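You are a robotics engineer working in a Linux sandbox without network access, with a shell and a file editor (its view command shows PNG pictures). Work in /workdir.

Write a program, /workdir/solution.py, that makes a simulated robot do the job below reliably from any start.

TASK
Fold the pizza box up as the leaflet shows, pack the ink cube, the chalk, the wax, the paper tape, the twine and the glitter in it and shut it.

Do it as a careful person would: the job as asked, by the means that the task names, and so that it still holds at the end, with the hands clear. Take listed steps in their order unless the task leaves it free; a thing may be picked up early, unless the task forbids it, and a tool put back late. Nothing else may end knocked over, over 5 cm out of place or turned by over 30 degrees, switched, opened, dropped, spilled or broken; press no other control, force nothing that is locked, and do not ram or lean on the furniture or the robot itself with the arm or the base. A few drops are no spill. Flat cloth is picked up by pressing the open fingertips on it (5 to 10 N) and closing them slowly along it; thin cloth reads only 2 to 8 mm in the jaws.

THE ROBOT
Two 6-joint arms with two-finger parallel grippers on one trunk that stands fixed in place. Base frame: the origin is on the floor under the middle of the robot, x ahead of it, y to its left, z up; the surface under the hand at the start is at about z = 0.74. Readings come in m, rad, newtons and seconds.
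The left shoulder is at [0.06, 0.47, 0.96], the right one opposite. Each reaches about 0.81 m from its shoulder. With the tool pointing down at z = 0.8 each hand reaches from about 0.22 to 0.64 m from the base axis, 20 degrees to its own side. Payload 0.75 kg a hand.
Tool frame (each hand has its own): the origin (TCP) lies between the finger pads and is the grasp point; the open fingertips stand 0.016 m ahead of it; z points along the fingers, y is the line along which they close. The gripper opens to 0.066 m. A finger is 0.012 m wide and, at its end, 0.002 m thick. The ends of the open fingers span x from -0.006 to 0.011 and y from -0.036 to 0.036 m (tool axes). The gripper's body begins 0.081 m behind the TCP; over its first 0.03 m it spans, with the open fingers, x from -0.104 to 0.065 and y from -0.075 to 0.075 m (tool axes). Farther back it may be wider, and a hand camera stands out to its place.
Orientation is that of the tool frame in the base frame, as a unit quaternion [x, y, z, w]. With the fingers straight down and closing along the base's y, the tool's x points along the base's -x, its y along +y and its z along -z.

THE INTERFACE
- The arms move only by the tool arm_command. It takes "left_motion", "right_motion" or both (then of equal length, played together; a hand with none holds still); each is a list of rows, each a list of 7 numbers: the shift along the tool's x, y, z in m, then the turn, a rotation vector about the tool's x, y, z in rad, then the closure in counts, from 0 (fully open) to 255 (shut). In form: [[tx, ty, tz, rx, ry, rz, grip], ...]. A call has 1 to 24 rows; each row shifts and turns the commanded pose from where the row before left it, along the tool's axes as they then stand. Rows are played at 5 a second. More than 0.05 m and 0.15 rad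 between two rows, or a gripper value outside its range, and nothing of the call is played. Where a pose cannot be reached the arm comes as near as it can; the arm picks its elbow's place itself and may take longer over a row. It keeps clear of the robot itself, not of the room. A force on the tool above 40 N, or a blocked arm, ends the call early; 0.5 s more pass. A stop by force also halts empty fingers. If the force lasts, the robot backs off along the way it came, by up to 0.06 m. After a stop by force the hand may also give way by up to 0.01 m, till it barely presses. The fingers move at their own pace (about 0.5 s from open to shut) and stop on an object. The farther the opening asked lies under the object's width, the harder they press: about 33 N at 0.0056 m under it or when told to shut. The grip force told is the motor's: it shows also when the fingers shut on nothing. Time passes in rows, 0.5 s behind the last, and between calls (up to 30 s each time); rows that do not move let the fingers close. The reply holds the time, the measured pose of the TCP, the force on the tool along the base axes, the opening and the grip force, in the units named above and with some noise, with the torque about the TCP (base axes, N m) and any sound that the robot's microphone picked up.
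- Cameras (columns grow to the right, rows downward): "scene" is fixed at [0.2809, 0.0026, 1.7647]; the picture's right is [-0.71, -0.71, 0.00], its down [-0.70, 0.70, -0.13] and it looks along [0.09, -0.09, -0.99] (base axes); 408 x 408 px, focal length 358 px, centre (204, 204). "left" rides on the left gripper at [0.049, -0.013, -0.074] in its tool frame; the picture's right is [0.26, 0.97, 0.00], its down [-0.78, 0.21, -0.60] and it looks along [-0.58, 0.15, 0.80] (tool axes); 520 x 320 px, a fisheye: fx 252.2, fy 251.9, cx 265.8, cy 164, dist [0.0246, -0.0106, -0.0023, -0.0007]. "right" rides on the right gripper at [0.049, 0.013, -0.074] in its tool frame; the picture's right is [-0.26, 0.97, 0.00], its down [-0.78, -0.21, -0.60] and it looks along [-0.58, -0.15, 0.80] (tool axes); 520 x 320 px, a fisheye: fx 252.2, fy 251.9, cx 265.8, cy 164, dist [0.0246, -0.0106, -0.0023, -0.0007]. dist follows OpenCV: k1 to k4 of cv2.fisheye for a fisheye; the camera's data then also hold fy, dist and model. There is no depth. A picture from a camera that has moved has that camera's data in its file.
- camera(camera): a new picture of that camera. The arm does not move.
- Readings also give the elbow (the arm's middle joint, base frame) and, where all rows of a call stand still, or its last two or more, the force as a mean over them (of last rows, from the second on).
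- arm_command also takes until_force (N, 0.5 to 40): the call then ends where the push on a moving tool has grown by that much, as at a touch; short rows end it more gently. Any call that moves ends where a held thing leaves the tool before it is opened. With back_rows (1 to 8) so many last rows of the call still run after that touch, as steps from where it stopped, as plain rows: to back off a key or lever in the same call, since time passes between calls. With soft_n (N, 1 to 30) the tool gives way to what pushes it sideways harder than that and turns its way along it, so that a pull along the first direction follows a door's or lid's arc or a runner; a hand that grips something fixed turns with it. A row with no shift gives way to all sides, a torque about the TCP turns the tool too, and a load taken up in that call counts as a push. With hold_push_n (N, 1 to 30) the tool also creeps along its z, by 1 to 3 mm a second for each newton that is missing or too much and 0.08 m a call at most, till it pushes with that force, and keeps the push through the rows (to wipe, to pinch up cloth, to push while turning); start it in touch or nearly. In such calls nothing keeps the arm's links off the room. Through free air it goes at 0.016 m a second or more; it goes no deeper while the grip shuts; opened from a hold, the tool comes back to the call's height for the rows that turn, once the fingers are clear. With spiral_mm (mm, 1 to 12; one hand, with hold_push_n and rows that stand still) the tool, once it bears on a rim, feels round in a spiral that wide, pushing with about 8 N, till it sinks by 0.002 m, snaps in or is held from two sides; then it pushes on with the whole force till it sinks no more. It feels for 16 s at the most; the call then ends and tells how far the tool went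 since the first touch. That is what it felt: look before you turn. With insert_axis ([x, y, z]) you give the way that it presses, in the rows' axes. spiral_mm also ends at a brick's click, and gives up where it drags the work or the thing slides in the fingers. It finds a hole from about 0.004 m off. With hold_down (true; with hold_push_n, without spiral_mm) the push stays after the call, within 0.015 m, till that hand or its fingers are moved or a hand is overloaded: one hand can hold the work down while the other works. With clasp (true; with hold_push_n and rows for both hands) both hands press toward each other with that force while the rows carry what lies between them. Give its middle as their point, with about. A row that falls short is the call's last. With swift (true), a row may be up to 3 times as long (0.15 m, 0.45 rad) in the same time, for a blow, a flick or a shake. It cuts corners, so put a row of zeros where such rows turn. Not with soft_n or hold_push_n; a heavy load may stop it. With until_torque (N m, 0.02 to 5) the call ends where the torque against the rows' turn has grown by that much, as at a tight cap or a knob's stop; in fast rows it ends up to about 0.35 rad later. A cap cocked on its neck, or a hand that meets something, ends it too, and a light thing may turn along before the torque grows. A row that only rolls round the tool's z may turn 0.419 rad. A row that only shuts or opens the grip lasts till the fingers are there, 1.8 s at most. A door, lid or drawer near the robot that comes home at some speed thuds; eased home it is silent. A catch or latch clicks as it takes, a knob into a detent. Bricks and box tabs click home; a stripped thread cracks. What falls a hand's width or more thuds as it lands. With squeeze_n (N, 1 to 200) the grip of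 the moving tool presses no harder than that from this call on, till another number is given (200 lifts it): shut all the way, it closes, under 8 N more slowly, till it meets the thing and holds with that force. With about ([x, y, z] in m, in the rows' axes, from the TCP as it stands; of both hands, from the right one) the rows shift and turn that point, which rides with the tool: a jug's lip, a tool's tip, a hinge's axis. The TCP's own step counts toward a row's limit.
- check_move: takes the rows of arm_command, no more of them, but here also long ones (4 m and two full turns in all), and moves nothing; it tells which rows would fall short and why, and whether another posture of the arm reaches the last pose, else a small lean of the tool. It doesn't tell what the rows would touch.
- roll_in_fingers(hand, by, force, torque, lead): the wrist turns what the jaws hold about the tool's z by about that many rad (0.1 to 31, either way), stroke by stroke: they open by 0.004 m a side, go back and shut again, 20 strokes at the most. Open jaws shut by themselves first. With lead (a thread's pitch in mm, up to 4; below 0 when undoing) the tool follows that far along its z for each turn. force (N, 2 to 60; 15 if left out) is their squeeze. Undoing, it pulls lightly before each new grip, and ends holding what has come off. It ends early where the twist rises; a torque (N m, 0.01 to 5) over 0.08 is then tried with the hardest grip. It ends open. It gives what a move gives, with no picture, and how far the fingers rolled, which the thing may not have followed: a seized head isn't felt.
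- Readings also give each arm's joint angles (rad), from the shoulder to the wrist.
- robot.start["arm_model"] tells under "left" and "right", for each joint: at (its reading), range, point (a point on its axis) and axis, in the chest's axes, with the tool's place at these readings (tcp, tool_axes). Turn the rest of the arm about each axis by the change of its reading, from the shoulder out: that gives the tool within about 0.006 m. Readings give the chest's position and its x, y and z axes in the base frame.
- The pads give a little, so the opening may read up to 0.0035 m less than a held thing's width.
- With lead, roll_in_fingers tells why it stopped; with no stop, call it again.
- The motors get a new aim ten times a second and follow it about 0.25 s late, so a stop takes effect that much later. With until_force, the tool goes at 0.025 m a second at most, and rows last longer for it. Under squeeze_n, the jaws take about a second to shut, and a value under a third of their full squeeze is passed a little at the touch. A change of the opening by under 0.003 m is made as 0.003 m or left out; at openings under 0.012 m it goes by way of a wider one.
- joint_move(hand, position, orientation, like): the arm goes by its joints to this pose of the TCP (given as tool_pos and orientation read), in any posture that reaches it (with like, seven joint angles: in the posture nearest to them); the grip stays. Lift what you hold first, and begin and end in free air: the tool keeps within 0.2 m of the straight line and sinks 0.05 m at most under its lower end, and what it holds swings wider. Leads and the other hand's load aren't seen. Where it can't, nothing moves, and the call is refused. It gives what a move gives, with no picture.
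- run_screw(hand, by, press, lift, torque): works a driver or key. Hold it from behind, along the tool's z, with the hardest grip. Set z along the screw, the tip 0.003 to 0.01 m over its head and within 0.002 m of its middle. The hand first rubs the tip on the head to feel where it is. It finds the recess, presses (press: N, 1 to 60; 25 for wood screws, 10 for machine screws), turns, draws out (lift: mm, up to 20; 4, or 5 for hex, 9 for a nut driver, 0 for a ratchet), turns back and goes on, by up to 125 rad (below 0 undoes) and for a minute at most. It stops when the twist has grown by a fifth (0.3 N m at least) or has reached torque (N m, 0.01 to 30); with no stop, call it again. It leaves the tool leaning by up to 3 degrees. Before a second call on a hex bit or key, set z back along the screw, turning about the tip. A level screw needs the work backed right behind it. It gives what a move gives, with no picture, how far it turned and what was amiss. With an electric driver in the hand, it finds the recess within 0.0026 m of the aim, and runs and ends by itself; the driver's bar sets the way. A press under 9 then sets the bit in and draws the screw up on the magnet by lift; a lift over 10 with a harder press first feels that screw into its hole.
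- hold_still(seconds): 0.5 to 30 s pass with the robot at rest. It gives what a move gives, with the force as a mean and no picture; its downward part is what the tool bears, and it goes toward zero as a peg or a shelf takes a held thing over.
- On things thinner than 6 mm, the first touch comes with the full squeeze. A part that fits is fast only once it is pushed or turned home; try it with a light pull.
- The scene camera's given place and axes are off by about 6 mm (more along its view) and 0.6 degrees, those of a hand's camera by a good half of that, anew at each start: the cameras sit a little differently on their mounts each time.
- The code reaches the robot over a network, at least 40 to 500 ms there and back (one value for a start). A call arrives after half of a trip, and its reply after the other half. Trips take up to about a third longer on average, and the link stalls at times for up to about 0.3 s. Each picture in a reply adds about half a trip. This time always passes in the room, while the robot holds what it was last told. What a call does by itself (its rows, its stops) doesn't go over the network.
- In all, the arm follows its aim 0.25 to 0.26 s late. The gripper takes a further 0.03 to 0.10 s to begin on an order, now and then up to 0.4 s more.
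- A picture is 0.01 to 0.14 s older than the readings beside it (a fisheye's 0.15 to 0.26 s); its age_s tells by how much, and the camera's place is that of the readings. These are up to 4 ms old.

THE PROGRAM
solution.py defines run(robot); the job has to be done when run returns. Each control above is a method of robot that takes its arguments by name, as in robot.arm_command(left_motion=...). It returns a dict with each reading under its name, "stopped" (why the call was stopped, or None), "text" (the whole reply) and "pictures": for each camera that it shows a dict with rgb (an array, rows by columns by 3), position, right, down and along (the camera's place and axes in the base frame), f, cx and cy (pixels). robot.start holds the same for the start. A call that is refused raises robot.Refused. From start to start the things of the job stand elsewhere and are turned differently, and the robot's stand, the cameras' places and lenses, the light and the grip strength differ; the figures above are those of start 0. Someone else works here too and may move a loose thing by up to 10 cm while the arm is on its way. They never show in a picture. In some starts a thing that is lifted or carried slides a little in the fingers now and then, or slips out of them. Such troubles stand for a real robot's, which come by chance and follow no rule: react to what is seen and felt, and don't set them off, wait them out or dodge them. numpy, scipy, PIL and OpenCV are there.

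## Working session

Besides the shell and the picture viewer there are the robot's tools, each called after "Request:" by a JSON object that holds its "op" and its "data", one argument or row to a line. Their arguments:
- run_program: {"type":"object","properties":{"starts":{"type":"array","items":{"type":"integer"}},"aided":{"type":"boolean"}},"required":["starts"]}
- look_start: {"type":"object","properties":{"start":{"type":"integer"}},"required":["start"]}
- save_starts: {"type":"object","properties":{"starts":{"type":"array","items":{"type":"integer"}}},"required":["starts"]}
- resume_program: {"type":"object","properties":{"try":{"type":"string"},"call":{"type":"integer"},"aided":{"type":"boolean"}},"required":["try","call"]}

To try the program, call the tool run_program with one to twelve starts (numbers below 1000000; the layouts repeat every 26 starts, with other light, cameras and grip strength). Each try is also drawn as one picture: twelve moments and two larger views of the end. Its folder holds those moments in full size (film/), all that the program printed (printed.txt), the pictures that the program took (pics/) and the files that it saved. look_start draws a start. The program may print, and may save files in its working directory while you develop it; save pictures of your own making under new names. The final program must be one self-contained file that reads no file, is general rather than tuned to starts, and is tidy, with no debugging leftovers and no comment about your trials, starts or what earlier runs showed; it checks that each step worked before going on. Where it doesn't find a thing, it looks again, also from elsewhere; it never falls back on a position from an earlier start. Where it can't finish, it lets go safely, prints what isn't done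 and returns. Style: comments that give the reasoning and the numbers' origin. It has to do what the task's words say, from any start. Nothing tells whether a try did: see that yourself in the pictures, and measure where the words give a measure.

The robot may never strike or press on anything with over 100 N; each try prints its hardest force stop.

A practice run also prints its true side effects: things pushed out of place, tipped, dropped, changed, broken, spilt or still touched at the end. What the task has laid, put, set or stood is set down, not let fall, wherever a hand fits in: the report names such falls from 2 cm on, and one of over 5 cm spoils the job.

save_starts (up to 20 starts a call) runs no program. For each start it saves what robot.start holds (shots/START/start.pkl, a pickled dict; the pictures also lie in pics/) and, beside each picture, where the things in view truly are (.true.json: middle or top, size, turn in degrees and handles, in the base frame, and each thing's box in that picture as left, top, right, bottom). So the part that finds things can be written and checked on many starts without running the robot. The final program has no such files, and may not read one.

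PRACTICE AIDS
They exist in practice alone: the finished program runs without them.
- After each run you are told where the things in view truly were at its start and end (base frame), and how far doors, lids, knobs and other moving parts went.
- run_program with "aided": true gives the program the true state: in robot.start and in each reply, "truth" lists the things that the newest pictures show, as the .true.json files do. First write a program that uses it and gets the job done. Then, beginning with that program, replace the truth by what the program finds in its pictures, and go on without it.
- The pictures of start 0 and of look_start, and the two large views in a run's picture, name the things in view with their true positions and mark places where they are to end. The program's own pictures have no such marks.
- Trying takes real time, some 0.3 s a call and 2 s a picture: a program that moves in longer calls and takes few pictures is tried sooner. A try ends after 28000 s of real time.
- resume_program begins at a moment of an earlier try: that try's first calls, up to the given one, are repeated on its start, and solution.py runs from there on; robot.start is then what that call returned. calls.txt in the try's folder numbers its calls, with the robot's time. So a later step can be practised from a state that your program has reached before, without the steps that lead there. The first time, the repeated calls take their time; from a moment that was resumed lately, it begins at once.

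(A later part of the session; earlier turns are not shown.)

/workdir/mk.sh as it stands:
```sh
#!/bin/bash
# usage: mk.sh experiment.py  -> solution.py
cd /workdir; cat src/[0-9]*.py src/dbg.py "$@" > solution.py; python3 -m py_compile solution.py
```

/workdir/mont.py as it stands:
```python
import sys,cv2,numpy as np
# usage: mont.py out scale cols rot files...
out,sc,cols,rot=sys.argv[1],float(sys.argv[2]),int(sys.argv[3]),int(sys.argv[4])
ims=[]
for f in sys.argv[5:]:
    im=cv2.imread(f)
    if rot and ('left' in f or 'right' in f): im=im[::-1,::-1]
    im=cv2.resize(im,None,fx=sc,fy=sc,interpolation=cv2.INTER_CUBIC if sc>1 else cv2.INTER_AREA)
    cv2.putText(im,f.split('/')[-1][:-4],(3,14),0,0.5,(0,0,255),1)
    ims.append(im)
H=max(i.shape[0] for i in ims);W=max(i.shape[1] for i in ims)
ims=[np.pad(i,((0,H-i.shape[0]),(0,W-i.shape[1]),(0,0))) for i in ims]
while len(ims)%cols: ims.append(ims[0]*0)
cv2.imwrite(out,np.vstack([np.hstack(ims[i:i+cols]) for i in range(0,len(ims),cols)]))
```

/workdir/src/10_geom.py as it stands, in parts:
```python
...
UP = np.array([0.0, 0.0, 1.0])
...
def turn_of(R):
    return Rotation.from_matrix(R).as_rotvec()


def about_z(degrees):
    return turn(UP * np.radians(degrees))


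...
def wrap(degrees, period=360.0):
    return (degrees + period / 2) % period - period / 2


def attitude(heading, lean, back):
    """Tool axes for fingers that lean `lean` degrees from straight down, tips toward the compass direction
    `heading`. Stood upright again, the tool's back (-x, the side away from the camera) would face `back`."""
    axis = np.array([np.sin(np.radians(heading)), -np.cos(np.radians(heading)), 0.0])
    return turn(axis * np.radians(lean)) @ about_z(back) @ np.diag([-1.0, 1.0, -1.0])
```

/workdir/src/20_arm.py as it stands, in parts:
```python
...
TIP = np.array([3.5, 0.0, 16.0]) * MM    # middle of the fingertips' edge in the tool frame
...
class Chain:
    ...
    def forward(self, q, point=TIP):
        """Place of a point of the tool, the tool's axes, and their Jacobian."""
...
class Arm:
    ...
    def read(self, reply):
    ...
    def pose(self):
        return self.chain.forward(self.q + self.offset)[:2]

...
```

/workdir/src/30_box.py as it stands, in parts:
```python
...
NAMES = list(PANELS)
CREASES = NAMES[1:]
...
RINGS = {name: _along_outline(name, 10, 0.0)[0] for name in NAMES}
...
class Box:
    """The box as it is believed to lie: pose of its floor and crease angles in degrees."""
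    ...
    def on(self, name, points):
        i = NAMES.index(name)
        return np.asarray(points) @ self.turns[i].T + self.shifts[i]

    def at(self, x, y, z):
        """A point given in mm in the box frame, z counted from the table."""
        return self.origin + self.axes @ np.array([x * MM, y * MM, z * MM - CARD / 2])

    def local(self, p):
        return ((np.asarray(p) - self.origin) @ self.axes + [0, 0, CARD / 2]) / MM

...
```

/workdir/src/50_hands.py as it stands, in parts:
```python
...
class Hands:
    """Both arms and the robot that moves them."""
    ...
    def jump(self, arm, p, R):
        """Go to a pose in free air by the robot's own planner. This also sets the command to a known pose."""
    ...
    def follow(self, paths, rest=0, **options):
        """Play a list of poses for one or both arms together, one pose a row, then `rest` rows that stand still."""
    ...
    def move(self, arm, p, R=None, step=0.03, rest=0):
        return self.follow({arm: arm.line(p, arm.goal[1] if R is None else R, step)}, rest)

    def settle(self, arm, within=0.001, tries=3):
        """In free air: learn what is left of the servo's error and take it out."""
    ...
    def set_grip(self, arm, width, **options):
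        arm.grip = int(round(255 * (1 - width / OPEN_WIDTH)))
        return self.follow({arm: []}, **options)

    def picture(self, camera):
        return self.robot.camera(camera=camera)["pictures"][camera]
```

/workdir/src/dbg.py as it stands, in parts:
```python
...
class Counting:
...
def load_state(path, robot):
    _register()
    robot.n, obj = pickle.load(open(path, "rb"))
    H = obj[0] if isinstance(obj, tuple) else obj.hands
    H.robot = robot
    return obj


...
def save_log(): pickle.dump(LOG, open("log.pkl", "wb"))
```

Request:
{"op": "resume_program", "data": {
  "try": "010_start0",
  "call": 59,
  "aided": true
}}

```text
start 0: the program ran to its end; ended at 120 s after 31 calls; force stops 0; side effects: kit box is still touched; picture: runs/013_start0/film.png
truly, at the start (base frame, m): pizza box middle [0.36, -0.014, 0.741], turned -94.0 degrees; ink cube middle [0.562, 0.249, 0.757], turned 103.0 degrees; pizza box inside top [0.361, -0.014, 0.743], turned -94.0 degrees; chalk middle [0.491, 0.226, 0.757], turned 108.0 degrees; wax middle [0.42, 0.203, 0.757], turned 113.0 degrees; paper tape middle [0.436, -0.245, 0.757], turned 116.0 degrees; twine middle [0.372, -0.283, 0.757], turned 121.0 degrees; glitter middle [0.307, -0.321, 0.757], turned 126.0 degrees; pizza box right side middle [0.353, -0.12, 0.741], turned to 0.0 degrees (shut 90.0, open 0.0); pizza box right back ear middle [0.441, -0.125, 0.741], turned to 0.0 degrees (shut 90.0, open 0.0); second narrow board middle [0.372, -0.283, 0.744], turned 121.0 degrees; pizza box right front ear middle [0.263, -0.114, 0.741], turned to 0.0 degrees (shut 90.0, open 0.0); pizza box right lid wing middle [0.528, -0.121, 0.741], turned to 0.0 degrees (shut 90.0, open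 0.0); pizza box back wall middle [0.448, -0.02, 0.741], turned to -0.0 degrees (shut 90.0, open 0.0); pizza box left side middle [0.366, 0.092, 0.741], turned to 0.0 degrees (shut 90.0, open 0.0); pizza box left front ear middle [0.277, 0.097, 0.741], turned to 0.0 degrees (shut 90.0, open 0.0)
truly, at the end (base frame, m): pizza box middle [0.362, -0.012, 0.741], turned -94.0 degrees; ink cube middle [0.562, 0.249, 0.757], turned 103.0 degrees; pizza box inside top [0.363, -0.012, 0.743], turned -94.0 degrees; chalk middle [0.491, 0.226, 0.757], turned 108.0 degrees; wax middle [0.42, 0.203, 0.757], turned 113.0 degrees; paper tape middle [0.436, -0.245, 0.757], turned 116.0 degrees; twine middle [0.372, -0.283, 0.757], turned 121.0 degrees; glitter middle [0.307, -0.321, 0.757], turned 126.0 degrees; pizza box right side middle [0.355, -0.118, 0.741], turned to 0.1 degrees (shut 90.0, open 0.0); pizza box left side middle [0.368, 0.094, 0.742], turned to 0.0 degrees (shut 90.0, open 0.0); pizza box right back ear middle [0.442, -0.124, 0.742], turned to 0.1 degrees (shut 90.0, open 0.0); pizza box back wall middle [0.45, -0.018, 0.741], turned to 0.1 degrees (shut 90.0, open 0.0); pizza box left back ear middle [0.456, 0.088, 0.742], turned to 0.1 degrees (shut 90.0, open 0.0); pizza box right front ear middle [0.265, -0.112, 0.742], turned to 0.0 degrees (shut 90.0, open 0.0); pizza box front wall middle [0.273, -0.006, 0.742], turned to 0.0 degrees (shut 90.0, open 0.0); pizza box left front ear middle [0.279, 0.099, 0.742], turned to 0.0 degrees (shut 90.0, open 0.0)
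truly, parts that move: pizza box right side turns from 90 (shut) to 0 (open) degrees: 0 at the start, 0 to 0.1 on the way, 0.1 at the end; pizza box right back ear turns from 90 (shut) to 0 (open) degrees: 0 at the start, 0 to 0.1 on the way, 0.1 at the end; pizza box right front ear turns from 90 (shut) to 0 (open) degrees: 0 at the start, 0 to 0 on the way, 0 at the end; pizza box right lid wing turns from 90 (shut) to 0 (open) degrees: 0 at the start, 0 to 0 on the way, 0 at the end; pizza box back wall turns from 90 (shut) to 0 (open) degrees: -0 at the start, -0 to 0.1 on the way, 0.1 at the end; pizza box left side turns from 90 (shut) to 0 (open) degrees: 0 at the start, 0 to 9.6 on the way, 0 at the end; pizza box left front ear turns from 90 (shut) to 0 (open) degrees: 0 at the start, 0 to 0 on the way, 0 at the end; pizza box left back ear turns from 90 (shut) to 0 (open) degrees: 0 at the start, 0 to 0.1 on the way, 0.1 at the end
[  4.4 -44.2   3.1] [-6.3 -3.  28.1]
above [ -0.4 136.2   5.4] [1.9 0.1 3. ] 0.0 (0.361, -0.012)
3 [ -0.9 134.4   2.5] [-4.8  5.1  4.7] 0.0 (0.361, -0.012)
1 [ -0.6 134.6   1.6] [-3.9  3.7  5.9] 0.0 (0.361, -0.012)
0 [ -0.6 134.6   1.6] [-6.9  8.2  6.9] 0.0 (0.361, -0.012)
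edge [  0.8 131.    1.8] [-7.6  6.9  2.2] 0.0 (0.361, -0.012)
2 [  1.5 128.1   2.4] [-2.   3.5  3.9] 0.0 (0.361, -0.012)
4 [  2.2 127.9   2.8] [-2.   6.7  2.6] 0.0 (0.361, -0.012)
6 [  3.2 127.8   3.3] [-2.9 10.4  3.5] 0.2 (0.361, -0.012)
8 [  4.1 127.2   3.7] [-5.4 12.   4. ] 0.0 (0.361, -0.012)
2 [  4.3 127.1   5.4] [  2.2   5.1 -10.2] 2.6 (0.361, -0.012)
4 [  4.3 127.    5.8] [-1.2  8.8 -8. ] 3.2 (0.361, -0.012)
6 [  4.1 126.8   6.4] [  2.9   5.1 -10.2] 4.0 (0.361, -0.012)
8 [  4.1 126.8   6.9] [ 2.4  5.8 -9.4] 4.6 (0.361, -0.012)
10 [  4.4 126.8   7.5] [ 5.6  2.9 -9.9] 5.7 (0.361, -0.012)
13 [  4.5 126.4   8.9] [  8.1   1.3 -10.6] 7.6 (0.361, -0.012)
16 [  4.1 126.3  10.3] [  3.1   4.7 -10.8] 9.6 (0.362, -0.012)
20 [ -6.8 111.5  17.7] [ 0.7 -2.3 -7.5] 0.0 (0.362, -0.012)
25 [ -7.6 110.6  19.3] [ 1.1 -0.3 -6.5] 0.0 (0.362, -0.012)
30 [ -7.6 111.6  20.8] [ 0.2 -0.5 -7.3] 0.0 (0.362, -0.012)
40 [ -8.8 110.9  22.9] [-0.1 -0.8 -7.6] 0.0 (0.362, -0.012)
50 [ -9.1 109.2  25.3] [ 0.4  0.2 -7. ] 0.0 (0.362, -0.012)
off [  0.2 135.1  40.4] [ 7.5 -8.7 -6.4] 0.0 (0.362, -0.012)
```

```bash
cd /workdir && cat > ex/e3.py <<'E'
def run(robot):
    robot = Counting(robot)
    H, E = load_state("/workdir/runs/010_start0/ready.pkl", robot); L, R = H.left, H.right
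    for a in (L, R): a.wanted = a.q.copy()
    box = E.box()
    def tip(): 
        p, R_ = L.pose(); return box.local(p + R_[:, 1] * np.sign(R_[:, 1] @ box.axes[:, 1]) * L.opening / 2)
    def st(tag): print(tag, tip(), L.force, robot.truth.get("side+"), robot.truth.get("box")[:2])
    def go(p, step=0.004, **k): H.move(L, p - out * 0.033, A, step=step, **k)
    H.follow({R: [(R.pose()[0], R.goal[1], -UP * f) for f in (8, 12, 15)]}); print(box.local(R.pose()[0]), R.force)
    H.move(L, box.at(0, 135, 30)); H.set_grip(L, 0.066)
    def P(th, r, off): 
        t = np.radians(th); return box.at(0, 86.5 + r * np.cos(t) + off * np.sin(t), z0 + r * np.sin(t) - off * np.cos(t))
    def F(th, n): 
        t = np.radians(th); return box.axes @ [0, -np.cos(t), -np.sin(t)] * n
    for lean, N in ((25, 12),):
        A = attitude(box.yaw - 90, lean, box.yaw)
        out = A[:, 1] * np.sign(A[:, 1] @ box.axes[:, 1])
        go(box.at(0, 134, 15), 0.02); go(box.at(0, 134, 6), 0.02); H.settle(L); st("above")
        for z in (3, 1, 0):
            go(box.at(0, 134, z)); st(z)
        z0 = tip()[2]
        go(box.at(0, 128.5, z0 - 1)); st("edge")
        H.picture("left")
        for n in (3, 6, 9, N):
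            H.follow({L: [(P(0, 41, 0) - out * 0.033, A, F(0, n) - UP * 4)]}); st(n)
        H.picture("left")
        r = tip()[1] - 86.5
        for th in (0, 4, 8, 12, 16, 20, 25, 30, 35, 40, 50, 60):
            H.follow({L: [(P(th, r, 0) - out * 0.033, A, F(th, N))]}); st(th)
            if th in (12, 30): H.picture("right"); H.picture("left")
        H.picture("right"); H.picture("left")
        go(box.at(0, 134, 40)); st("off")
    save_log()
E
./mk.sh ex/e3.py
```

```text
(no output)
```

Request:
{"op": "resume_program", "data": {
  "try": "010_start0",
  "call": 59,
  "aided": true
}}

```text
start 0: the program ran to its end; ended at 122 s after 37 calls; force stops 0; side effects: kit box is still touched; picture: runs/014_start0/film.png
truly, at the start (base frame, m): pizza box middle [0.36, -0.014, 0.741], turned -94.0 degrees; ink cube middle [0.562, 0.249, 0.757], turned 103.0 degrees; pizza box inside top [0.361, -0.014, 0.743], turned -94.0 degrees; chalk middle [0.491, 0.226, 0.757], turned 108.0 degrees; wax middle [0.42, 0.203, 0.757], turned 113.0 degrees; paper tape middle [0.436, -0.245, 0.757], turned 116.0 degrees; twine middle [0.372, -0.283, 0.757], turned 121.0 degrees; glitter middle [0.307, -0.321, 0.757], turned 126.0 degrees; pizza box right side middle [0.353, -0.12, 0.741], turned to 0.0 degrees (shut 90.0, open 0.0); pizza box right back ear middle [0.441, -0.125, 0.741], turned to 0.0 degrees (shut 90.0, open 0.0); second narrow board middle [0.372, -0.283, 0.744], turned 121.0 degrees; pizza box right front ear middle [0.263, -0.114, 0.741], turned to 0.0 degrees (shut 90.0, open 0.0); pizza box right lid wing middle [0.528, -0.121, 0.741], turned to 0.0 degrees (shut 90.0, open 0.0); pizza box back wall middle [0.448,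 -0.02, 0.741], turned to -0.0 degrees (shut 90.0, open 0.0); pizza box left side middle [0.366, 0.092, 0.741], turned to 0.0 degrees (shut 90.0, open 0.0); pizza box left front ear middle [0.277, 0.097, 0.741], turned to 0.0 degrees (shut 90.0, open 0.0)
truly, at the end (base frame, m): pizza box middle [0.362, -0.013, 0.741], turned -94.0 degrees; ink cube middle [0.562, 0.249, 0.757], turned 103.0 degrees; pizza box inside top [0.364, -0.013, 0.743], turned -94.0 degrees; chalk middle [0.491, 0.226, 0.757], turned 108.0 degrees; wax middle [0.42, 0.203, 0.757], turned 113.0 degrees; paper tape middle [0.436, -0.245, 0.757], turned 116.0 degrees; twine middle [0.372, -0.283, 0.757], turned 121.0 degrees; glitter middle [0.307, -0.321, 0.757], turned 126.0 degrees; pizza box right side middle [0.355, -0.119, 0.741], turned to 0.2 degrees (shut 90.0, open 0.0); pizza box left side middle [0.37, 0.093, 0.742], turned to 0.0 degrees (shut 90.0, open 0.0); pizza box right back ear middle [0.442, -0.125, 0.742], turned to 0.1 degrees (shut 90.0, open 0.0); pizza box back wall middle [0.451, -0.02, 0.741], turned to 0.1 degrees (shut 90.0, open 0.0); pizza box right front ear middle [0.265, -0.112, 0.742], turned to 0.0 degrees (shut 90.0, open 0.0); pizza box left back ear middle [0.458, 0.086, 0.742], turned to 0.1 degrees (shut 90.0, open 0.0); pizza box front wall middle [0.274, -0.006, 0.742], turned to 0.0 degrees (shut 90.0, open 0.0); pizza box left front ear middle [0.281, 0.099, 0.742], turned to -0.0 degrees (shut 90.0, open 0.0)
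truly, parts that move: pizza box right side turns from 90 (shut) to 0 (open) degrees: 0 at the start, 0 to 0.2 on the way, 0.2 at the end; pizza box right back ear turns from 90 (shut) to 0 (open) degrees: 0 at the start, 0 to 0.1 on the way, 0.1 at the end; pizza box right front ear turns from 90 (shut) to 0 (open) degrees: 0 at the start, 0 to 0 on the way, 0 at the end; pizza box right lid wing turns from 90 (shut) to 0 (open) degrees: 0 at the start, 0 to 0 on the way, 0 at the end; pizza box back wall turns from 90 (shut) to 0 (open) degrees: -0 at the start, -0 to 0.2 on the way, 0.1 at the end; pizza box left side turns from 90 (shut) to 0 (open) degrees: 0 at the start, 0 to 10.4 on the way, 0 at the end; pizza box left front ear turns from 90 (shut) to 0 (open) degrees: 0 at the start, 0 to 0 on the way, -0 at the end; pizza box left back ear turns from 90 (shut) to 0 (open) degrees: 0 at the start, 0 to 0.1 on the way, 0.1 at the end
[  4.4 -44.2   3.1] [-6.3 -3.  28.1]
above [ -0.8 136.5   4.9] [ 2.1 -0.1  2.7] 0.0 (0.361, -0.012)
3 [ -0.6 134.    2.9] [-5.1  5.1  4.7] 0.0 (0.361, -0.012)
1 [ -0.5 133.8   1.7] [-4.5  4.   4.6] 0.0 (0.361, -0.012)
0 [ -0.5 133.7   1.7] [-8.8  8.7  5.9] 0.0 (0.361, -0.012)
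edge [  0.3 132.5   1.8] [-8.4  9.4  7.1] 0.0 (0.361, -0.012)
3 [  0.5 132.2   1.7] [-5.8 10.6 16.5] 0.0 (0.361, -0.012)
6 [  0.9 131.4   1.7] [-6.5 14.9 15.6] 0.0 (0.361, -0.012)
9 [  0.9 127.9   1.7] [-3.3 13.4  9.4] -0.0 (0.361, -0.012)
12 [  1.  127.5   1.6] [-9.5 22.5  8.6] -0.0 (0.361, -0.012)
0 [  1.4 127.2   1.5] [-8.6 20.1  2.8] 0.2 (0.362, -0.012)
4 [  1.9 126.8   2.3] [ 1.1 12.6 -9.5] 1.2 (0.362, -0.012)
8 [  2.9 126.6   5. ] [  3.6   8.2 -10.2] 5.1 (0.362, -0.013)
12 [  3.1 126.3   7. ] [  1.6  10.4 -10.9] 7.9 (0.362, -0.013)
16 [  3.  125.8   8.8] [  6.5   6.  -10.3] 10.4 (0.362, -0.013)
20 [-13.3 101.6  19.3] [-0.7 -1.4 -7.4] 0.0 (0.362, -0.013)
25 [-11.5 102.   20.4] [ 5.3 -6.8 -6.5] 0.0 (0.362, -0.013)
30 [-13.4 104.4  20.7] [-0.4 -0.8 -7.9] 0.0 (0.362, -0.013)
35 [-12.7 103.9  22.4] [ 3.7 -4.1 -6.5] 0.0 (0.362, -0.013)
40 [-14.  106.5  21.9] [-0.2 -0.2 -7. ] 0.0 (0.362, -0.013)
50 [-12.7 105.5  25.4] [-0.6  0.9 -3.4] 0.0 (0.362, -0.013)
60 [-15.7 107.2  19.8] [-6.5  6.5  2. ] 0.0 (0.362, -0.013)
off [  0.1 135.2  40.7] [ 8.6 -7.8 -5.9] 0.0 (0.362, -0.013)
```

```bash
cd /workdir && ls runs/014_start0/pics/*.png | tail -8; python3 - <<'E'
import cv2,glob,numpy as np
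fs=sorted(glob.glob('runs/014_start0/pics/*left.png'))[-5:]
fr=sorted(glob.glob('runs/014_start0/pics/*right.png'))[-3:]
print(fs,fr)
a=[cv2.resize(cv2.imread(f)[::-1,::-1][70:230,80:280],None,fx=2.2,fy=2.2,interpolation=cv2.INTER_CUBIC) for f in fs[:3]]
b=[cv2.resize(cv2.imread(f)[::-1,::-1][220:300,0:100],None,fx=4.4,fy=4.4,interpolation=cv2.INTER_CUBIC) for f in fr[:3]]
cv2.imwrite('v/m.png',np.vstack([np.hstack(a),np.hstack(b)]))
E
```

```text
runs/014_start0/pics/088_left.png
runs/014_start0/pics/094_left.png
runs/014_start0/pics/100_right.png
runs/014_start0/pics/101_left.png
runs/014_start0/pics/106_right.png
runs/014_start0/pics/107_left.png
runs/014_start0/pics/113_right.png
runs/014_start0/pics/114_left.png
['runs/014_start0/pics/088_left.png', 'runs/014_start0/pics/094_left.png', 'runs/014_start0/pics/101_left.png', 'runs/014_start0/pics/107_left.png', 'runs/014_start0/pics/114_left.png'] ['runs/014_start0/pics/100_right.png', 'runs/014_start0/pics/106_right.png', 'runs/014_start0/pics/113_right.png']
```

View /workdir/v/m.png

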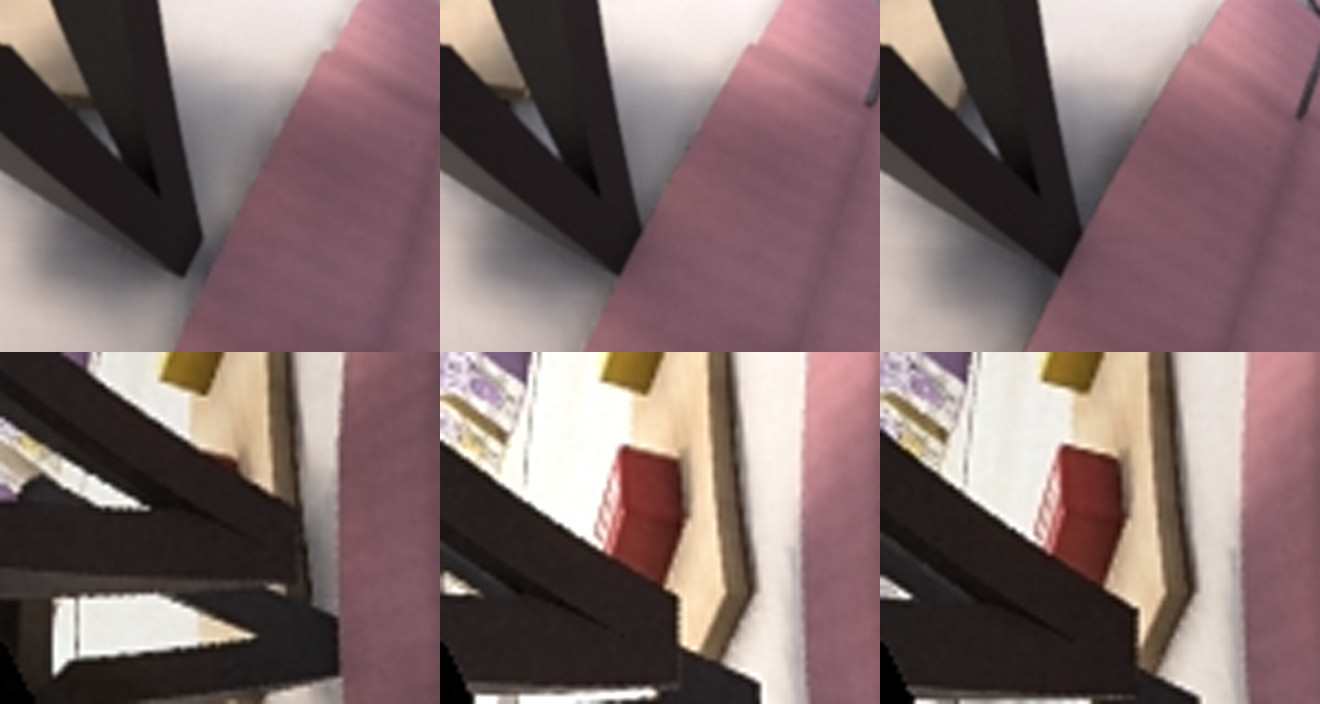

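```bash
cd /workdir && cat > ex/e3.py <<'E'
def run(robot):
    robot = Counting(robot)
    H, E = load_state("/workdir/runs/010_start0/ready.pkl", robot); L, R = H.left, H.right
    for a in (L, R): a.wanted = a.q.copy()
    box = E.box()
    def tip(): 
        p, R_ = L.pose(); return box.local(p + R_[:, 1] * np.sign(R_[:, 1] @ out) * L.opening / 2)
    def st(tag): print(tag, tip(), L.force, robot.truth.get("front ear+"), robot.truth.get("side+"), robot.truth.get("box")[:2])
    def go(p, step=0.004, **k): H.move(L, p - out * 0.033, A, step=step, **k)
    H.follow({R: [(R.pose()[0], R.goal[1], -UP * f) for f in (8, 12, 15)]}); print(box.local(R.pose()[0]), R.force)
    H.move(L, box.at(0, 135, 50)); H.set_grip(L, 0.066)
    def P(th, r, off=0): 
        t = np.radians(th); return box.at(-65.5 - r * np.cos(t) - off * np.sin(t), 104, z0 + r * np.sin(t) - off * np.cos(t))
    def F(th, n): 
        t = np.radians(th); return box.axes @ [np.cos(t), 0, -np.sin(t)] * n
    for lean, N in ((30, 6),):
        A = attitude(box.yaw, lean, box.yaw - 90)
        out = -A[:, 1] * np.sign(A[:, 1] @ box.axes[:, 0])
        go(box.at(-122, 104, 30), 0.02); go(box.at(-122, 104, 6), 0.02); H.settle(L); st("above")
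        H.picture("left")
        for z in (3, 1, 0):
            go(box.at(-122, 104, z)); st(z)
        z0 = tip()[2]
        go(box.at(-116, 104, z0)); st("edge")
        for n in (3, N):
            H.follow({L: [(P(0, 50) - out * 0.033, A, F(0, n) - UP * 1)]}); st(n)
        r = -tip()[0] - 65.5
        for th in (0, 4, 8, 12, 16, 20, 25, 30, 35, 40, 50, 60):
            H.follow({L: [(P(th, r, 0) - out * 0.033, A, F(th, N))]}); st(th)
        H.picture("left")
        go(box.at(-130, 104, 50)); st("off")
        robot.hold_still(seconds=10); st("10 s")
    save_log()
E
./mk.sh ex/e3.py
```

```text
(no output)
```

Request:
{"op": "resume_program", "data": {
  "try": "010_start0",
  "call": 59,
  "aided": true
}}

```text
start 0: the program ran to its end; ended at 134 s after 30 calls; force stops 0; side effects: kit box is still touched; picture: runs/015_start0/film.png
truly, at the start (base frame, m): pizza box middle [0.36, -0.014, 0.741], turned -94.0 degrees; ink cube middle [0.562, 0.249, 0.757], turned 103.0 degrees; pizza box inside top [0.361, -0.014, 0.743], turned -94.0 degrees; chalk middle [0.491, 0.226, 0.757], turned 108.0 degrees; wax middle [0.42, 0.203, 0.757], turned 113.0 degrees; paper tape middle [0.436, -0.245, 0.757], turned 116.0 degrees; twine middle [0.372, -0.283, 0.757], turned 121.0 degrees; glitter middle [0.307, -0.321, 0.757], turned 126.0 degrees; pizza box right side middle [0.353, -0.12, 0.741], turned to 0.0 degrees (shut 90.0, open 0.0); pizza box right back ear middle [0.441, -0.125, 0.741], turned to 0.0 degrees (shut 90.0, open 0.0); second narrow board middle [0.372, -0.283, 0.744], turned 121.0 degrees; pizza box right front ear middle [0.263, -0.114, 0.741], turned to 0.0 degrees (shut 90.0, open 0.0); pizza box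 right lid wing middle [0.528, -0.121, 0.741], turned to 0.0 degrees (shut 90.0, open 0.0); pizza box back wall middle [0.448, -0.02, 0.741], turned to -0.0 degrees (shut 90.0, open 0.0); pizza box left side middle [0.366, 0.092, 0.741], turned to 0.0 degrees (shut 90.0, open 0.0); pizza box left front ear middle [0.277, 0.097, 0.741], turned to 0.0 degrees (shut 90.0, open 0.0)
truly, at the end (base frame, m): pizza box middle [0.361, -0.012, 0.741], turned -94.0 degrees; ink cube middle [0.562, 0.249, 0.757], turned 103.0 degrees; pizza box inside top [0.363, -0.012, 0.743], turned -94.0 degrees; chalk middle [0.491, 0.226, 0.757], turned 108.0 degrees; wax middle [0.42, 0.203, 0.757], turned 113.0 degrees; paper tape middle [0.436, -0.245, 0.757], turned 116.0 degrees; twine middle [0.372, -0.283, 0.757], turned 121.0 degrees; glitter middle [0.307, -0.321, 0.757], turned 126.0 degrees; pizza box right side middle [0.355, -0.118, 0.741], turned to 0.1 degrees (shut 90.0, open 0.0); pizza box right back ear middle [0.442, -0.123, 0.742], turned to 0.1 degrees (shut 90.0, open 0.0); pizza box back wall middle [0.45, -0.018, 0.741], turned to 0.1 degrees (shut 90.0, open 0.0); pizza box right front ear middle [0.265, -0.112, 0.742], turned to 0.0 degrees (shut 90.0, open 0.0); pizza box front wall middle [0.273, -0.006, 0.742], turned to 0.0 degrees (shut 90.0, open 0.0); pizza box left front ear middle [0.279, 0.1, 0.742], turned to -0.0 degrees (shut 90.0, open 0.0); pizza box wall top middle [0.25, -0.005, 0.742], turned to -0.0 degrees (shut 90.0, open 0.0); pizza box inner wall middle [0.228, -0.003, 0.742], turned to -0.0 degrees (shut 90.0, open 0.0)
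truly, parts that move: pizza box right side turns from 90 (shut) to 0 (open) degrees: 0 at the start, 0 to 0.1 on the way, 0.1 at the end; pizza box right back ear turns from 90 (shut) to 0 (open) degrees: 0 at the start, 0 to 0.1 on the way, 0.1 at the end; pizza box right front ear turns from 90 (shut) to 0 (open) degrees: 0 at the start, 0 to 0 on the way, 0 at the end; pizza box right lid wing turns from 90 (shut) to 0 (open) degrees: 0 at the start, 0 to 0 on the way, 0 at the end; pizza box back wall turns from 90 (shut) to 0 (open) degrees: -0 at the start, -0 to 0.1 on the way, 0.1 at the end; pizza box left side turns from 90 (shut) to 0 (open) degrees: 0 at the start, 0 to 0.1 on the way, 0.1 at the end; pizza box left front ear turns from 90 (shut) to 0 (open) degrees: 0 at the start, 0 to 0 on the way, -0 at the end; pizza box left back ear turns from 90 (shut) to 0 (open) degrees: 0 at the start, 0 to 0.1 on the way, 0.1 at the end
[  4.4 -44.2   3.1] [-6.3 -3.  28.1]
   !! call 64 left hand out of reach, approached as far as the arm can : row 1 (row 1: the arm would meet the robot's body; short by 0.026 m and 0.035 rad)
   !! call 65 left hand out of reach, approached as far as the arm can : row 1 (row 1: the arm would meet the robot's body; short by 0.006 m and 0.017 rad)
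   !! call 66 left hand out of reach, approached as far as the arm can : row 1 (row 1: the arm would meet the robot's body; short by 0.005 m and 0.017 rad)
   !! call 67 left hand out of reach, approached as far as the arm can : row 1 (row 1: the arm would meet the robot's body; short by 0.006 m and 0.017 rad)
above [-121.6  105.4   33.5] [ 1.7 -8.4 -2.9] -0.0 0.0 (0.361, -0.012)
3 [-121.6  105.5   33.5] [ 2.4 -7.  -3.7] -0.0 0.0 (0.361, -0.012)
1 [-121.8  105.5   33.5] [ 1.6 -7.3 -2.3] -0.0 0.0 (0.361, -0.012)
0 [-121.9  105.6   33.5] [ 1.7 -6.7 -3.5] -0.0 0.0 (0.361, -0.012)
edge [-113.3  101.5   75.6] [-0.2  0.1 -6.9] -0.0 0.0 (0.361, -0.012)
3 [-105.8  105.    76.5] [ 0.5 -2.8 -4.6] -0.0 0.0 (0.361, -0.012)
6 [-100.8  107.3   77.5] [ 1.1 -2.2 -7.1] -0.0 0.0 (0.361, -0.012)
0 [-85.9 109.5  75.4] [-3.7  7.5  3.1] -0.0 0.0 (0.361, -0.012)
4 [-84.6 108.2  78.2] [ 0.2 -0.9 -6.2] -0.0 0.0 (0.361, -0.012)
8 [-84.3 107.8  81.8] [ 1.8 -3.  -7.9] -0.0 0.1 (0.361, -0.012)
12 [-84.6 108.2  83.1] [ 0.5 -0.8 -7.9] -0.0 0.1 (0.361, -0.012)
16 [-84.5 107.7  85.5] [ 1.9 -2.4 -6.3] -0.0 0.1 (0.361, -0.012)
20 [-84.6 107.8  87.5] [ 0.5 -2.4 -7.6] -0.0 0.1 (0.361, -0.012)
25 [-83.9 107.9  89. ] [ 1.4 -2.8 -5.9] -0.0 0.1 (0.361, -0.012)
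30 [-83.3 108.8  90.2] [ 1.7 -2.8 -7. ] -0.0 0.1 (0.361, -0.012)
35 [-83.5 109.9  90.9] [-0.5 -0.9 -7.6] -0.0 0.1 (0.361, -0.012)
40 [-82.1 111.4  93. ] [ 0.1  0.1 -6. ] -0.0 0.1 (0.361, -0.012)
50 [-80.6 111.3  95.4] [ 0.4 -0.4 -6.8] -0.0 0.1 (0.361, -0.012)
60 [-78.2 111.7  96.7] [ 0.7 -0.7 -7.1] -0.0 0.1 (0.361, -0.012)
off [-126.6  101.9   91. ] [ 3.  -9.1 -4.9] -0.0 None (0.361, -0.012)
10 s [-126.6  101.9   91. ] [ 3.  -9.1 -4.9] -0.0 None (0.361, -0.012)
```

```bash
cd /workdir && python3 - <<'E'
import pickle,numpy as np
np.set_printoptions(precision=2,suppress=True,linewidth=200)
L=pickle.load(open('runs/015_start0/log.pkl','rb'))
for e in L[:12]: print(e['left'][0],e['left'][1])
s=pickle.load(open('shots/0/start.pkl','rb'))
for k,v in s['arm_model']['left'].items(): print(k,np.array(v))
E
python3 mont.py v/m.png 1.6 2 1 runs/015_start0/film/11*.png $(ls runs/015_start0/pics/*left.png | tail -2 | head -1)
```

```text
[ 0.64  0.63  1.92  1.17  0.52 -0.46] [ 0.63  0.63  1.94  1.16  0.52 -0.46]
[ 0.63  0.47  1.95  0.99  0.59 -0.26] [ 0.62  0.5   1.95  0.99  0.59 -0.26]
[ 0.63  0.47  1.95  0.99  0.59 -0.26] [ 0.63  0.5   1.95  0.99  0.59 -0.26]
[ 1.31  0.44  1.96 -0.84  0.68  0.31] [ 1.3   0.47  1.95 -0.79  0.69  0.29]
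[ 1.31  0.54  1.96 -0.89  0.64  0.38] [ 1.3   0.47  1.95 -0.79  0.69  0.3 ]
[ 1.32  0.54  1.97 -0.9   0.63  0.39] [ 1.3   0.46  1.95 -0.8   0.69  0.3 ]
[ 1.33  0.55  1.97 -0.91  0.62  0.4 ] [ 1.3   0.46  1.95 -0.8   0.69  0.3 ]
[ 1.34  0.56  1.97 -0.92  0.61  0.41] [ 1.3   0.46  1.95 -0.8   0.69  0.29]
[ 1.34  0.57  1.97 -0.93  0.61  0.42] [ 1.3   0.46  1.95 -0.8   0.69  0.29]
[ 1.34  0.57  1.97 -0.93  0.61  0.42] [ 1.3   0.46  1.95 -0.8   0.69  0.29]
[ 1.34  0.58  1.97 -0.93  0.6   0.43] [ 1.3   0.46  1.95 -0.8   0.69  0.29]
[ 1.32  0.46  1.95 -0.84  0.67  0.3 ] [ 1.28  0.37  1.92 -0.73  0.75  0.17]
at [ 0.9   0.26  0.    1.39 -0.    1.5   0.9 ]
range [[-3.05  3.05]
 [-1.82  1.22]
 [ 0.    0.  ]
 [ 0.03  3.11]
 [-3.05  3.05]
 [-1.83  2.2 ]
 [-3.05  3.05]]
point [[ 0.06  0.47 -0.05]
 [ 0.06  0.47  0.  ]
 [ 0.06  0.47  0.  ]
 [ 0.14  0.36  0.27]
 [ 0.27  0.21  0.26]
 [ 0.33  0.13  0.25]
 [ 0.33  0.13  0.14]]
axis [[ 0.    0.   -1.  ]
 [ 0.78  0.62  0.  ]
 [ 0.    0.    0.  ]
 [ 0.78  0.62  0.  ]
 [-0.62  0.78  0.09]
 [ 0.78  0.62  0.  ]
 [ 0.01 -0.01  1.  ]]
slides [False False False False False False False]
tcp [0.33 0.13 0.05]
tool_axes [[-1.    0.    0.01]
 [ 0.    1.    0.01]
 [-0.01  0.01 -1.  ]]
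```

View /workdir/v/m.png

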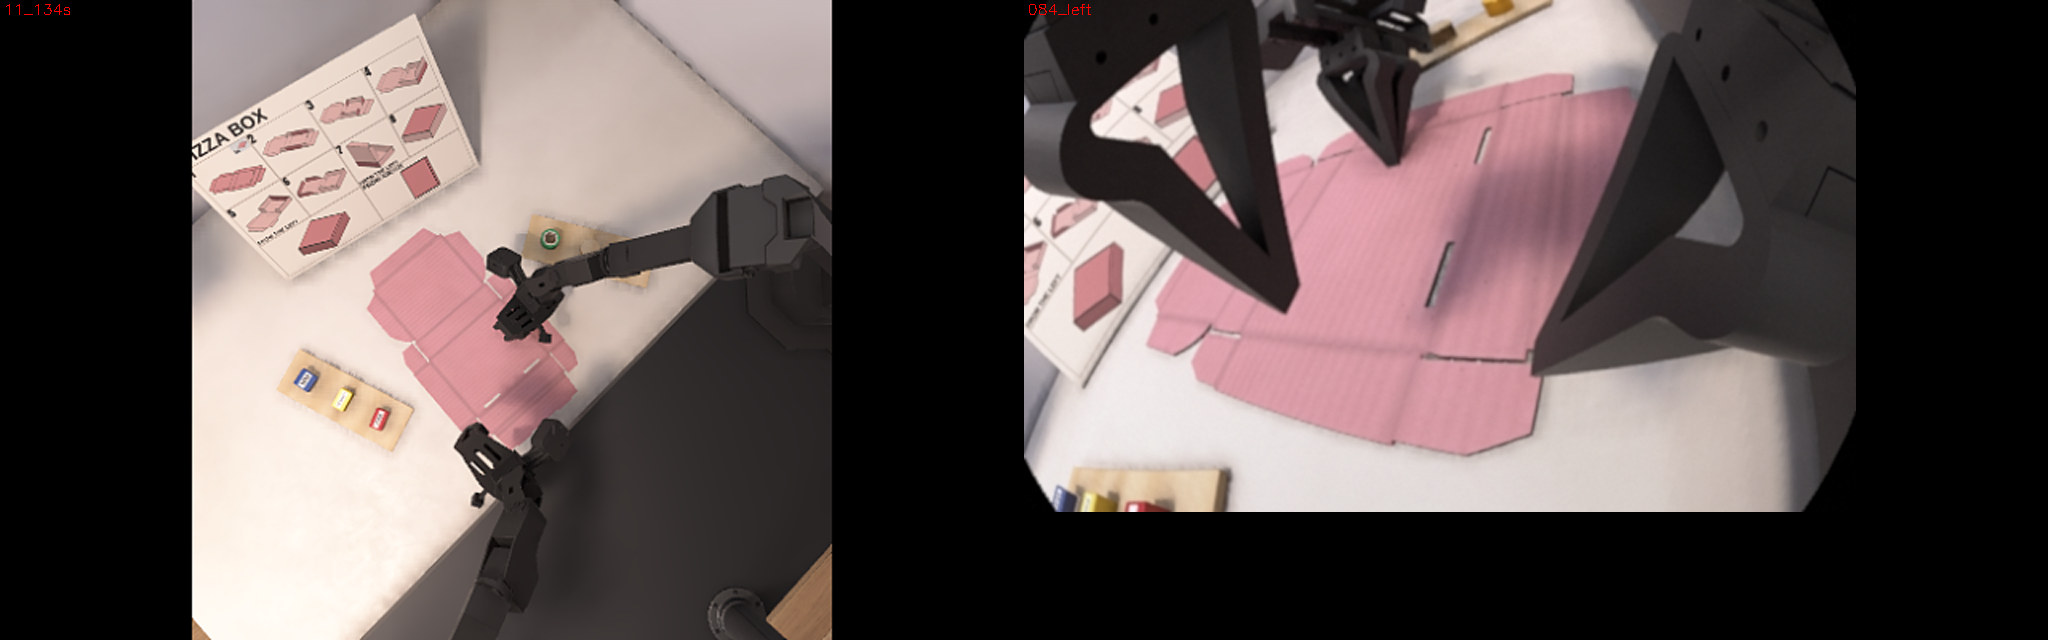

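```bash
cd /workdir && cat > ex/e4.py <<'E'
import re
def run(robot):
    H = Hands(robot); L, R = H.left, H.right
    H.jump(R, np.array([0.3, -0.4, 0.93]), attitude(0, 0, 0))
    H.jump(L, np.array([0.36, 0.1, 0.85]), attitude(0, 0, -90))
    first = True
    out = []
    for lean in (0, 30, 50):
      for back in (-90, 0, 90):
        for z in (0.742, 0.78, 0.84):
          line = []
          for y in (0.2, 0.15, 0.1, 0.05, 0, -0.05, -0.1):
            A = attitude(0, lean, back)
            p0, R0, _ = L.chain.forward(L.command, np.zeros(3))
            xs = 0.35 - 0.01 * np.arange(24)
            rows = []
            for x in xs:
                p1 = np.array([x, y, z]) - A @ TIP
                rows.append([*map(float, R0.T @ (p1 - p0)), *map(float, turn_of(R0.T @ A)), 0]); p0, R0 = p1, A
            t = robot.check_move(left_motion=rows)["text"]
            if first and "body" in t: print(t); first = False
            m = re.findall(r"rows? ([\d, to\-]+): ([^;)]*)", t)
            out.append((lean, back, z, y, t))
            b = [int(re.findall(r"\d+", a)[0]) for a, w in m if "body" in w]
            line.append(f"{xs[b[0]-1]:.2f}" if b else ("  - " if not m else "  ? "))
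          print(lean, back, z, *line)
    pickle.dump(out, open("out.pkl", "wb"))
E
./mk.sh ex/e4.py
```

```text
(no output)
```

Request:
{"op": "run_program", "data": {
  "starts": [0],
  "aided": true
}}

```text
start 0: the program ran to its end; ended at 39 s after 191 calls; force stops 0; side effects: none; picture: runs/016_start0/film.png
truly, at the start (base frame, m): pizza box middle [0.36, -0.014, 0.741], turned -94.0 degrees; ink cube middle [0.562, 0.249, 0.757], turned 103.0 degrees; pizza box inside top [0.361, -0.014, 0.743], turned -94.0 degrees; chalk middle [0.491, 0.226, 0.757], turned 108.0 degrees; wax middle [0.42, 0.203, 0.757], turned 113.0 degrees; paper tape middle [0.436, -0.245, 0.757], turned 116.0 degrees; twine middle [0.372, -0.283, 0.757], turned 121.0 degrees; glitter middle [0.307, -0.321, 0.757], turned 126.0 degrees; pizza box right side middle [0.353, -0.12, 0.741], turned to 0.0 degrees (shut 90.0, open 0.0); pizza box right back ear middle [0.441, -0.125, 0.741], turned to 0.0 degrees (shut 90.0, open 0.0); second narrow board middle [0.372, -0.283, 0.744], turned 121.0 degrees; pizza box right front ear middle [0.263, -0.114, 0.741], turned to 0.0 degrees (shut 90.0, open 0.0); pizza box right lid wing middle [0.528, -0.121, 0.741], turned to 0.0 degrees (shut 90.0, open 0.0); pizza box back wall middle [0.448, -0.02, 0.741], turned to -0.0 degrees (shut 90.0, open 0.0); pizza box left side middle [0.366, 0.092, 0.741], turned to 0.0 degrees (shut 90.0, open 0.0); pizza box left front ear middle [0.277, 0.097, 0.741], turned to 0.0 degrees (shut 90.0, open 0.0)
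truly, at the end (base frame, m): pizza box middle [0.36, -0.014, 0.741], turned -94.0 degrees; ink cube middle [0.562, 0.249, 0.757], turned 103.0 degrees; pizza box inside top [0.361, -0.014, 0.743], turned -94.0 degrees; chalk middle [0.491, 0.226, 0.757], turned 108.0 degrees; wax middle [0.42, 0.203, 0.757], turned 113.0 degrees; paper tape middle [0.436, -0.245, 0.757], turned 116.0 degrees; twine middle [0.372, -0.283, 0.757], turned 121.0 degrees; glitter middle [0.307, -0.321, 0.757], turned 126.0 degrees; pizza box left side middle [0.366, 0.092, 0.741], turned to 0.0 degrees (shut 90.0, open 0.0); pizza box left front ear middle [0.277, 0.097, 0.741], turned to 0.0 degrees (shut 90.0, open 0.0); pizza box left back ear middle [0.454, 0.086, 0.741], turned to 0.0 degrees (shut 90.0, open 0.0); pizza box front wall middle [0.271, -0.008, 0.741], turned to -0.0 degrees (shut 90.0, open 0.0); pizza box back wall middle [0.448, -0.02, 0.741], turned to -0.0 degrees (shut 90.0, open 0.0); pizza box wall top middle [0.248, -0.007, 0.741], turned to -0.0 degrees (shut 90.0, open 0.0); pizza box inner wall middle [0.226, -0.006, 0.741], turned to 0.0 degrees (shut 90.0, open 0.0); first narrow board middle [0.491, 0.226, 0.744], turned 108.0 degrees
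truly, parts that move: pizza box right side turns from 90 (shut) to 0 (open) degrees: 0 at the start, 0 to 0 on the way, 0 at the end; pizza box right back ear turns from 90 (shut) to 0 (open) degrees: 0 at the start, 0 to 0 on the way, 0 at the end; pizza box right front ear turns from 90 (shut) to 0 (open) degrees: 0 at the start, 0 to 0 on the way, 0 at the end; pizza box right lid wing turns from 90 (shut) to 0 (open) degrees: 0 at the start, 0 to 0 on the way, 0 at the end; pizza box back wall turns from 90 (shut) to 0 (open) degrees: -0 at the start, -0 to -0 on the way, -0 at the end; pizza box left side turns from 90 (shut) to 0 (open) degrees: 0 at the start, 0 to 0 on the way, 0 at the end; pizza box left front ear turns from 90 (shut) to 0 (open) degrees: 0 at the start, 0 to 0 on the way, 0 at the end; pizza box left back ear turns from 90 (shut) to 0 (open) degrees: 0 at the start, 0 to 0 on the way, 0 at the end
left hand would fall short: row 12, 13, 14, 15, 16, 17, 18, 19, 20, 21, 22, 23, 24 (row 12: the arm would meet the robot's body; short by 0.013 m and 0.0 rad; no clear posture reaches the last pose from here)
0 -90 0.742 0.24 0.25 0.25 0.25 0.24 0.24   ? 
0 -90 0.78 0.23 0.23 0.23 0.23 0.23 0.23   ? 
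0 -90 0.84   -    -    -    -    -    -    ? 
0 0 0.742 0.23 0.23 0.23 0.23 0.23 0.23   ? 
0 0 0.78 0.19 0.19 0.19 0.19 0.19 0.19   ? 
0 0 0.84   -    -    -    -    -    -    ? 
0 90 0.742   ?    ?    ?    ?    ?    ?    ? 
0 90 0.78   ?    ?    ?    ?    ?    ?    ? 
0 90 0.84   ?    ?    ?    ?    ?    ?    ? 
30 -90 0.742 0.29 0.29 0.29 0.29 0.29 0.29   ? 
30 -90 0.78 0.29 0.29 0.29 0.29 0.29 0.29   ? 
30 -90 0.84 0.22 0.22 0.22 0.22 0.22 0.22 0.22
30 0 0.742 0.27 0.27 0.27 0.27 0.27 0.27   ? 
30 0 0.78 0.27 0.27 0.27 0.27 0.27 0.27 0.27
30 0 0.84 0.13 0.13 0.13 0.13 0.13 0.13 0.13
30 90 0.742   ?    ?    ?    ?    ?    ?    ? 
30 90 0.78   ?    ?    ?    ?    ?    ?    ? 
30 90 0.84   ?    ?    ?    ?    ?    ?    ? 
50 -90 0.742 0.33 0.34 0.34 0.34 0.34 0.34   ? 
50 -90 0.78 0.31 0.31 0.31 0.31 0.31 0.31 0.31
50 -90 0.84 0.25 0.25 0.25 0.25 0.25 0.25 0.25
50 0 0.742 0.33 0.33 0.33 0.33 0.33 0.33   ? 
50 0 0.78 0.29 0.29 0.29 0.29 0.29 0.29 0.29
50 0 0.84 0.14 0.14 0.14 0.14 0.14 0.14 0.14
50 90 0.742 0.31   ?    ?    ?    ?    ?    ? 
50 90 0.78   ?    ?    ?    ?    ?    ?    ? 
50 90 0.84   ?    ?    ?    ?    ?    ?    ?
```

```bash
cd /workdir && cat > lay.py <<'E'
import json,glob,pickle,numpy as np
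exec(open('/workdir/src/10_geom.py').read()+open('/workdir/src/20_arm.py').read()+open('/workdir/src/30_box.py').read())
def layout(i):
    T={}
    for f in glob.glob(f'/workdir/shots/{i}/**/*.true.json',recursive=True):
        j=json.load(open(f)); j=j if isinstance(j,list) else j.get('things',j)
        for t in j: T[t['name']]=t
    b=T['pizza box']
    box=Box(np.array([*b['centre'][:2],0.7415]),about_z(wrap(b['yaw']+90)),{n:0 for n in CREASES})
    return box,T,pickle.load(open(f'/workdir/shots/{i}/start.pkl','rb'))
if __name__=='__main__':
  for i in range(26):
    box,T,s=layout(i)
    P=np.vstack([box.on(n,RINGS[n]) for n in NAMES])
    print(i,np.round(box.origin[:2],3),round(box.yaw),'xmin %.3f xmax %.3f'%(P[:,0].min(),P[:,0].max()),'tab mid %.3f'%box.at(-152,0,0)[0],s['chest position'],np.round(s['arm_model']['left']['point'][0],3), [ (np.round(T[n]['centre'][:2],2).tolist(),round(T[n]['yaw'])) for n in ('first narrow board','second narrow board') if n in T])
E
python3 lay.py
```

```text
0 [ 0.36  -0.014] -4 xmin 0.201 xmax 0.632 tab mid 0.208 [-0.0, 0.0, 0.96] [ 0.06   0.47  -0.048] [([0.37, -0.28], 121)]
1 [0.375 0.051] 18 xmin 0.205 xmax 0.650 tab mid 0.230 [-0.0001, 0.0001, 0.9599] [ 0.06   0.47  -0.048] []
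2 [0.355 0.036] -7 xmin 0.193 xmax 0.629 tab mid 0.204 [0.0, 0.0, 0.96] [ 0.06   0.47  -0.048] [([0.47, 0.29], -67), ([0.4, -0.24], -159)]
3 [ 0.345 -0.082] -6 xmin 0.184 xmax 0.618 tab mid 0.194 [0.0001, 0.0002, 0.9599] [ 0.06   0.47  -0.048] [([0.42, -0.31], 110)]
4 [0.375 0.039] -10 xmin 0.211 xmax 0.650 tab mid 0.225 [-0.0, -0.0002, 0.9599] [ 0.06   0.47  -0.048] [([0.48, 0.29], 59)]
5 [ 0.363 -0.042] 31 xmin 0.191 xmax 0.627 tab mid 0.233 [-0.0001, -0.0001, 0.96] [ 0.06   0.47  -0.048] [([0.42, 0.28], -53), ([0.42, -0.28], 104)]
6 [ 0.305 -0.106] 22 xmin 0.134 xmax 0.578 tab mid 0.164 [0.0002, -0.0002, 0.96] [ 0.06   0.47  -0.048] [([0.4, 0.21], -65)]
7 [ 0.312 -0.066] 37 xmin 0.142 xmax 0.566 tab mid 0.191 [-0.0001, 0.0001, 0.9599] [ 0.06   0.47  -0.048] [([0.36, -0.34], -32)]
8 [0.327 0.049] -9 xmin 0.164 xmax 0.602 tab mid 0.177 [-0.0002, 0.0, 0.9599] [ 0.06   0.47  -0.048] [([0.47, -0.22], 134)]
9 [0.313 0.031] -30 xmin 0.141 xmax 0.578 tab mid 0.181 [-0.0001, -0.0, 0.9601] [ 0.06   0.47  -0.048] [([0.41, 0.26], -100)]
10 [0.35 0.01] 23 xmin 0.178 xmax 0.622 tab mid 0.210 [-0.0001, -0.0001, 0.9599] [ 0.06   0.47  -0.048] [([0.49, 0.26], 94), ([0.38, -0.25], -93)]
11 [0.342 0.032] -8 xmin 0.180 xmax 0.617 tab mid 0.191 [-0.0, 0.0, 0.96] [ 0.06   0.47  -0.048] [([0.48, 0.31], 58), ([0.43, -0.23], -157)]
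12 [0.36  0.059] -7 xmin 0.198 xmax 0.634 tab mid 0.209 [0.0001, -0.0001, 0.9599] [ 0.06   0.47  -0.048] [([0.35, 0.31], 44)]
13 [0.37 0.01] 34 xmin 0.199 xmax 0.629 tab mid 0.244 [0.0001, 0.0001, 0.9601] [ 0.06   0.47  -0.048] []
14 [0.348 0.047] 8 xmin 0.186 xmax 0.623 tab mid 0.197 [-0.0001, 0.0, 0.9602] [ 0.06   0.47  -0.048] [([0.55, 0.24], -93)]
15 [ 0.378 -0.116] -19 xmin 0.208 xmax 0.653 tab mid 0.234 [-0.0001, 0.0001, 0.96] [ 0.06   0.47  -0.048] [([0.37, 0.11], -95), ([0.42, -0.36], -123)]
16 [ 0.397 -0.113] -32 xmin 0.225 xmax 0.659 tab mid 0.268 [0.0001, -0.0, 0.9599] [ 0.06   0.47  -0.048] [([0.36, -0.39], -144)]
17 [0.351 0.067] 10 xmin 0.187 xmax 0.626 tab mid 0.201 [0.0, 0.0002, 0.9601] [ 0.06   0.47  -0.048] [([0.44, 0.28], -67)]
18 [ 0.369 -0.066] -16 xmin 0.201 xmax 0.645 tab mid 0.223 [0.0, -0.0001, 0.9601] [ 0.06   0.47  -0.048] [([0.48, 0.13], 93)]
19 [ 0.345 -0.093] 17 xmin 0.176 xmax 0.621 tab mid 0.200 [0.0001, 0.0001, 0.96] [ 0.06   0.47  -0.048] []
20 [0.306 0.015] -3 xmin 0.148 xmax 0.577 tab mid 0.154 [0.0001, -0.0001, 0.9599] [ 0.06   0.47  -0.048] []
21 [ 0.372 -0.04 ] -19 xmin 0.202 xmax 0.647 tab mid 0.228 [-0.0001, -0.0001, 0.96] [ 0.06   0.47  -0.048] [([0.42, -0.27], -119)]
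22 [0.342 0.054] -14 xmin 0.175 xmax 0.618 tab mid 0.195 [-0.0, -0.0, 0.96] [ 0.06   0.47  -0.048] [([0.35, 0.31], -93)]
23 [ 0.365 -0.168] 17 xmin 0.196 xmax 0.641 tab mid 0.220 [0.0, -0.0, 0.9599] [ 0.06   0.47  -0.048] [([0.46, 0.16], -83)]
24 [ 0.344 -0.001] 10 xmin 0.180 xmax 0.619 tab mid 0.194 [-0.0001, -0.0, 0.96] [ 0.06   0.47  -0.048] [([0.45, -0.27], -107)]
25 [ 0.349 -0.035] 15 xmin 0.181 xmax 0.625 tab mid 0.202 [0.0002, -0.0, 0.9602] [ 0.06   0.47  -0.048] [([0.49, -0.3], -30)]
```

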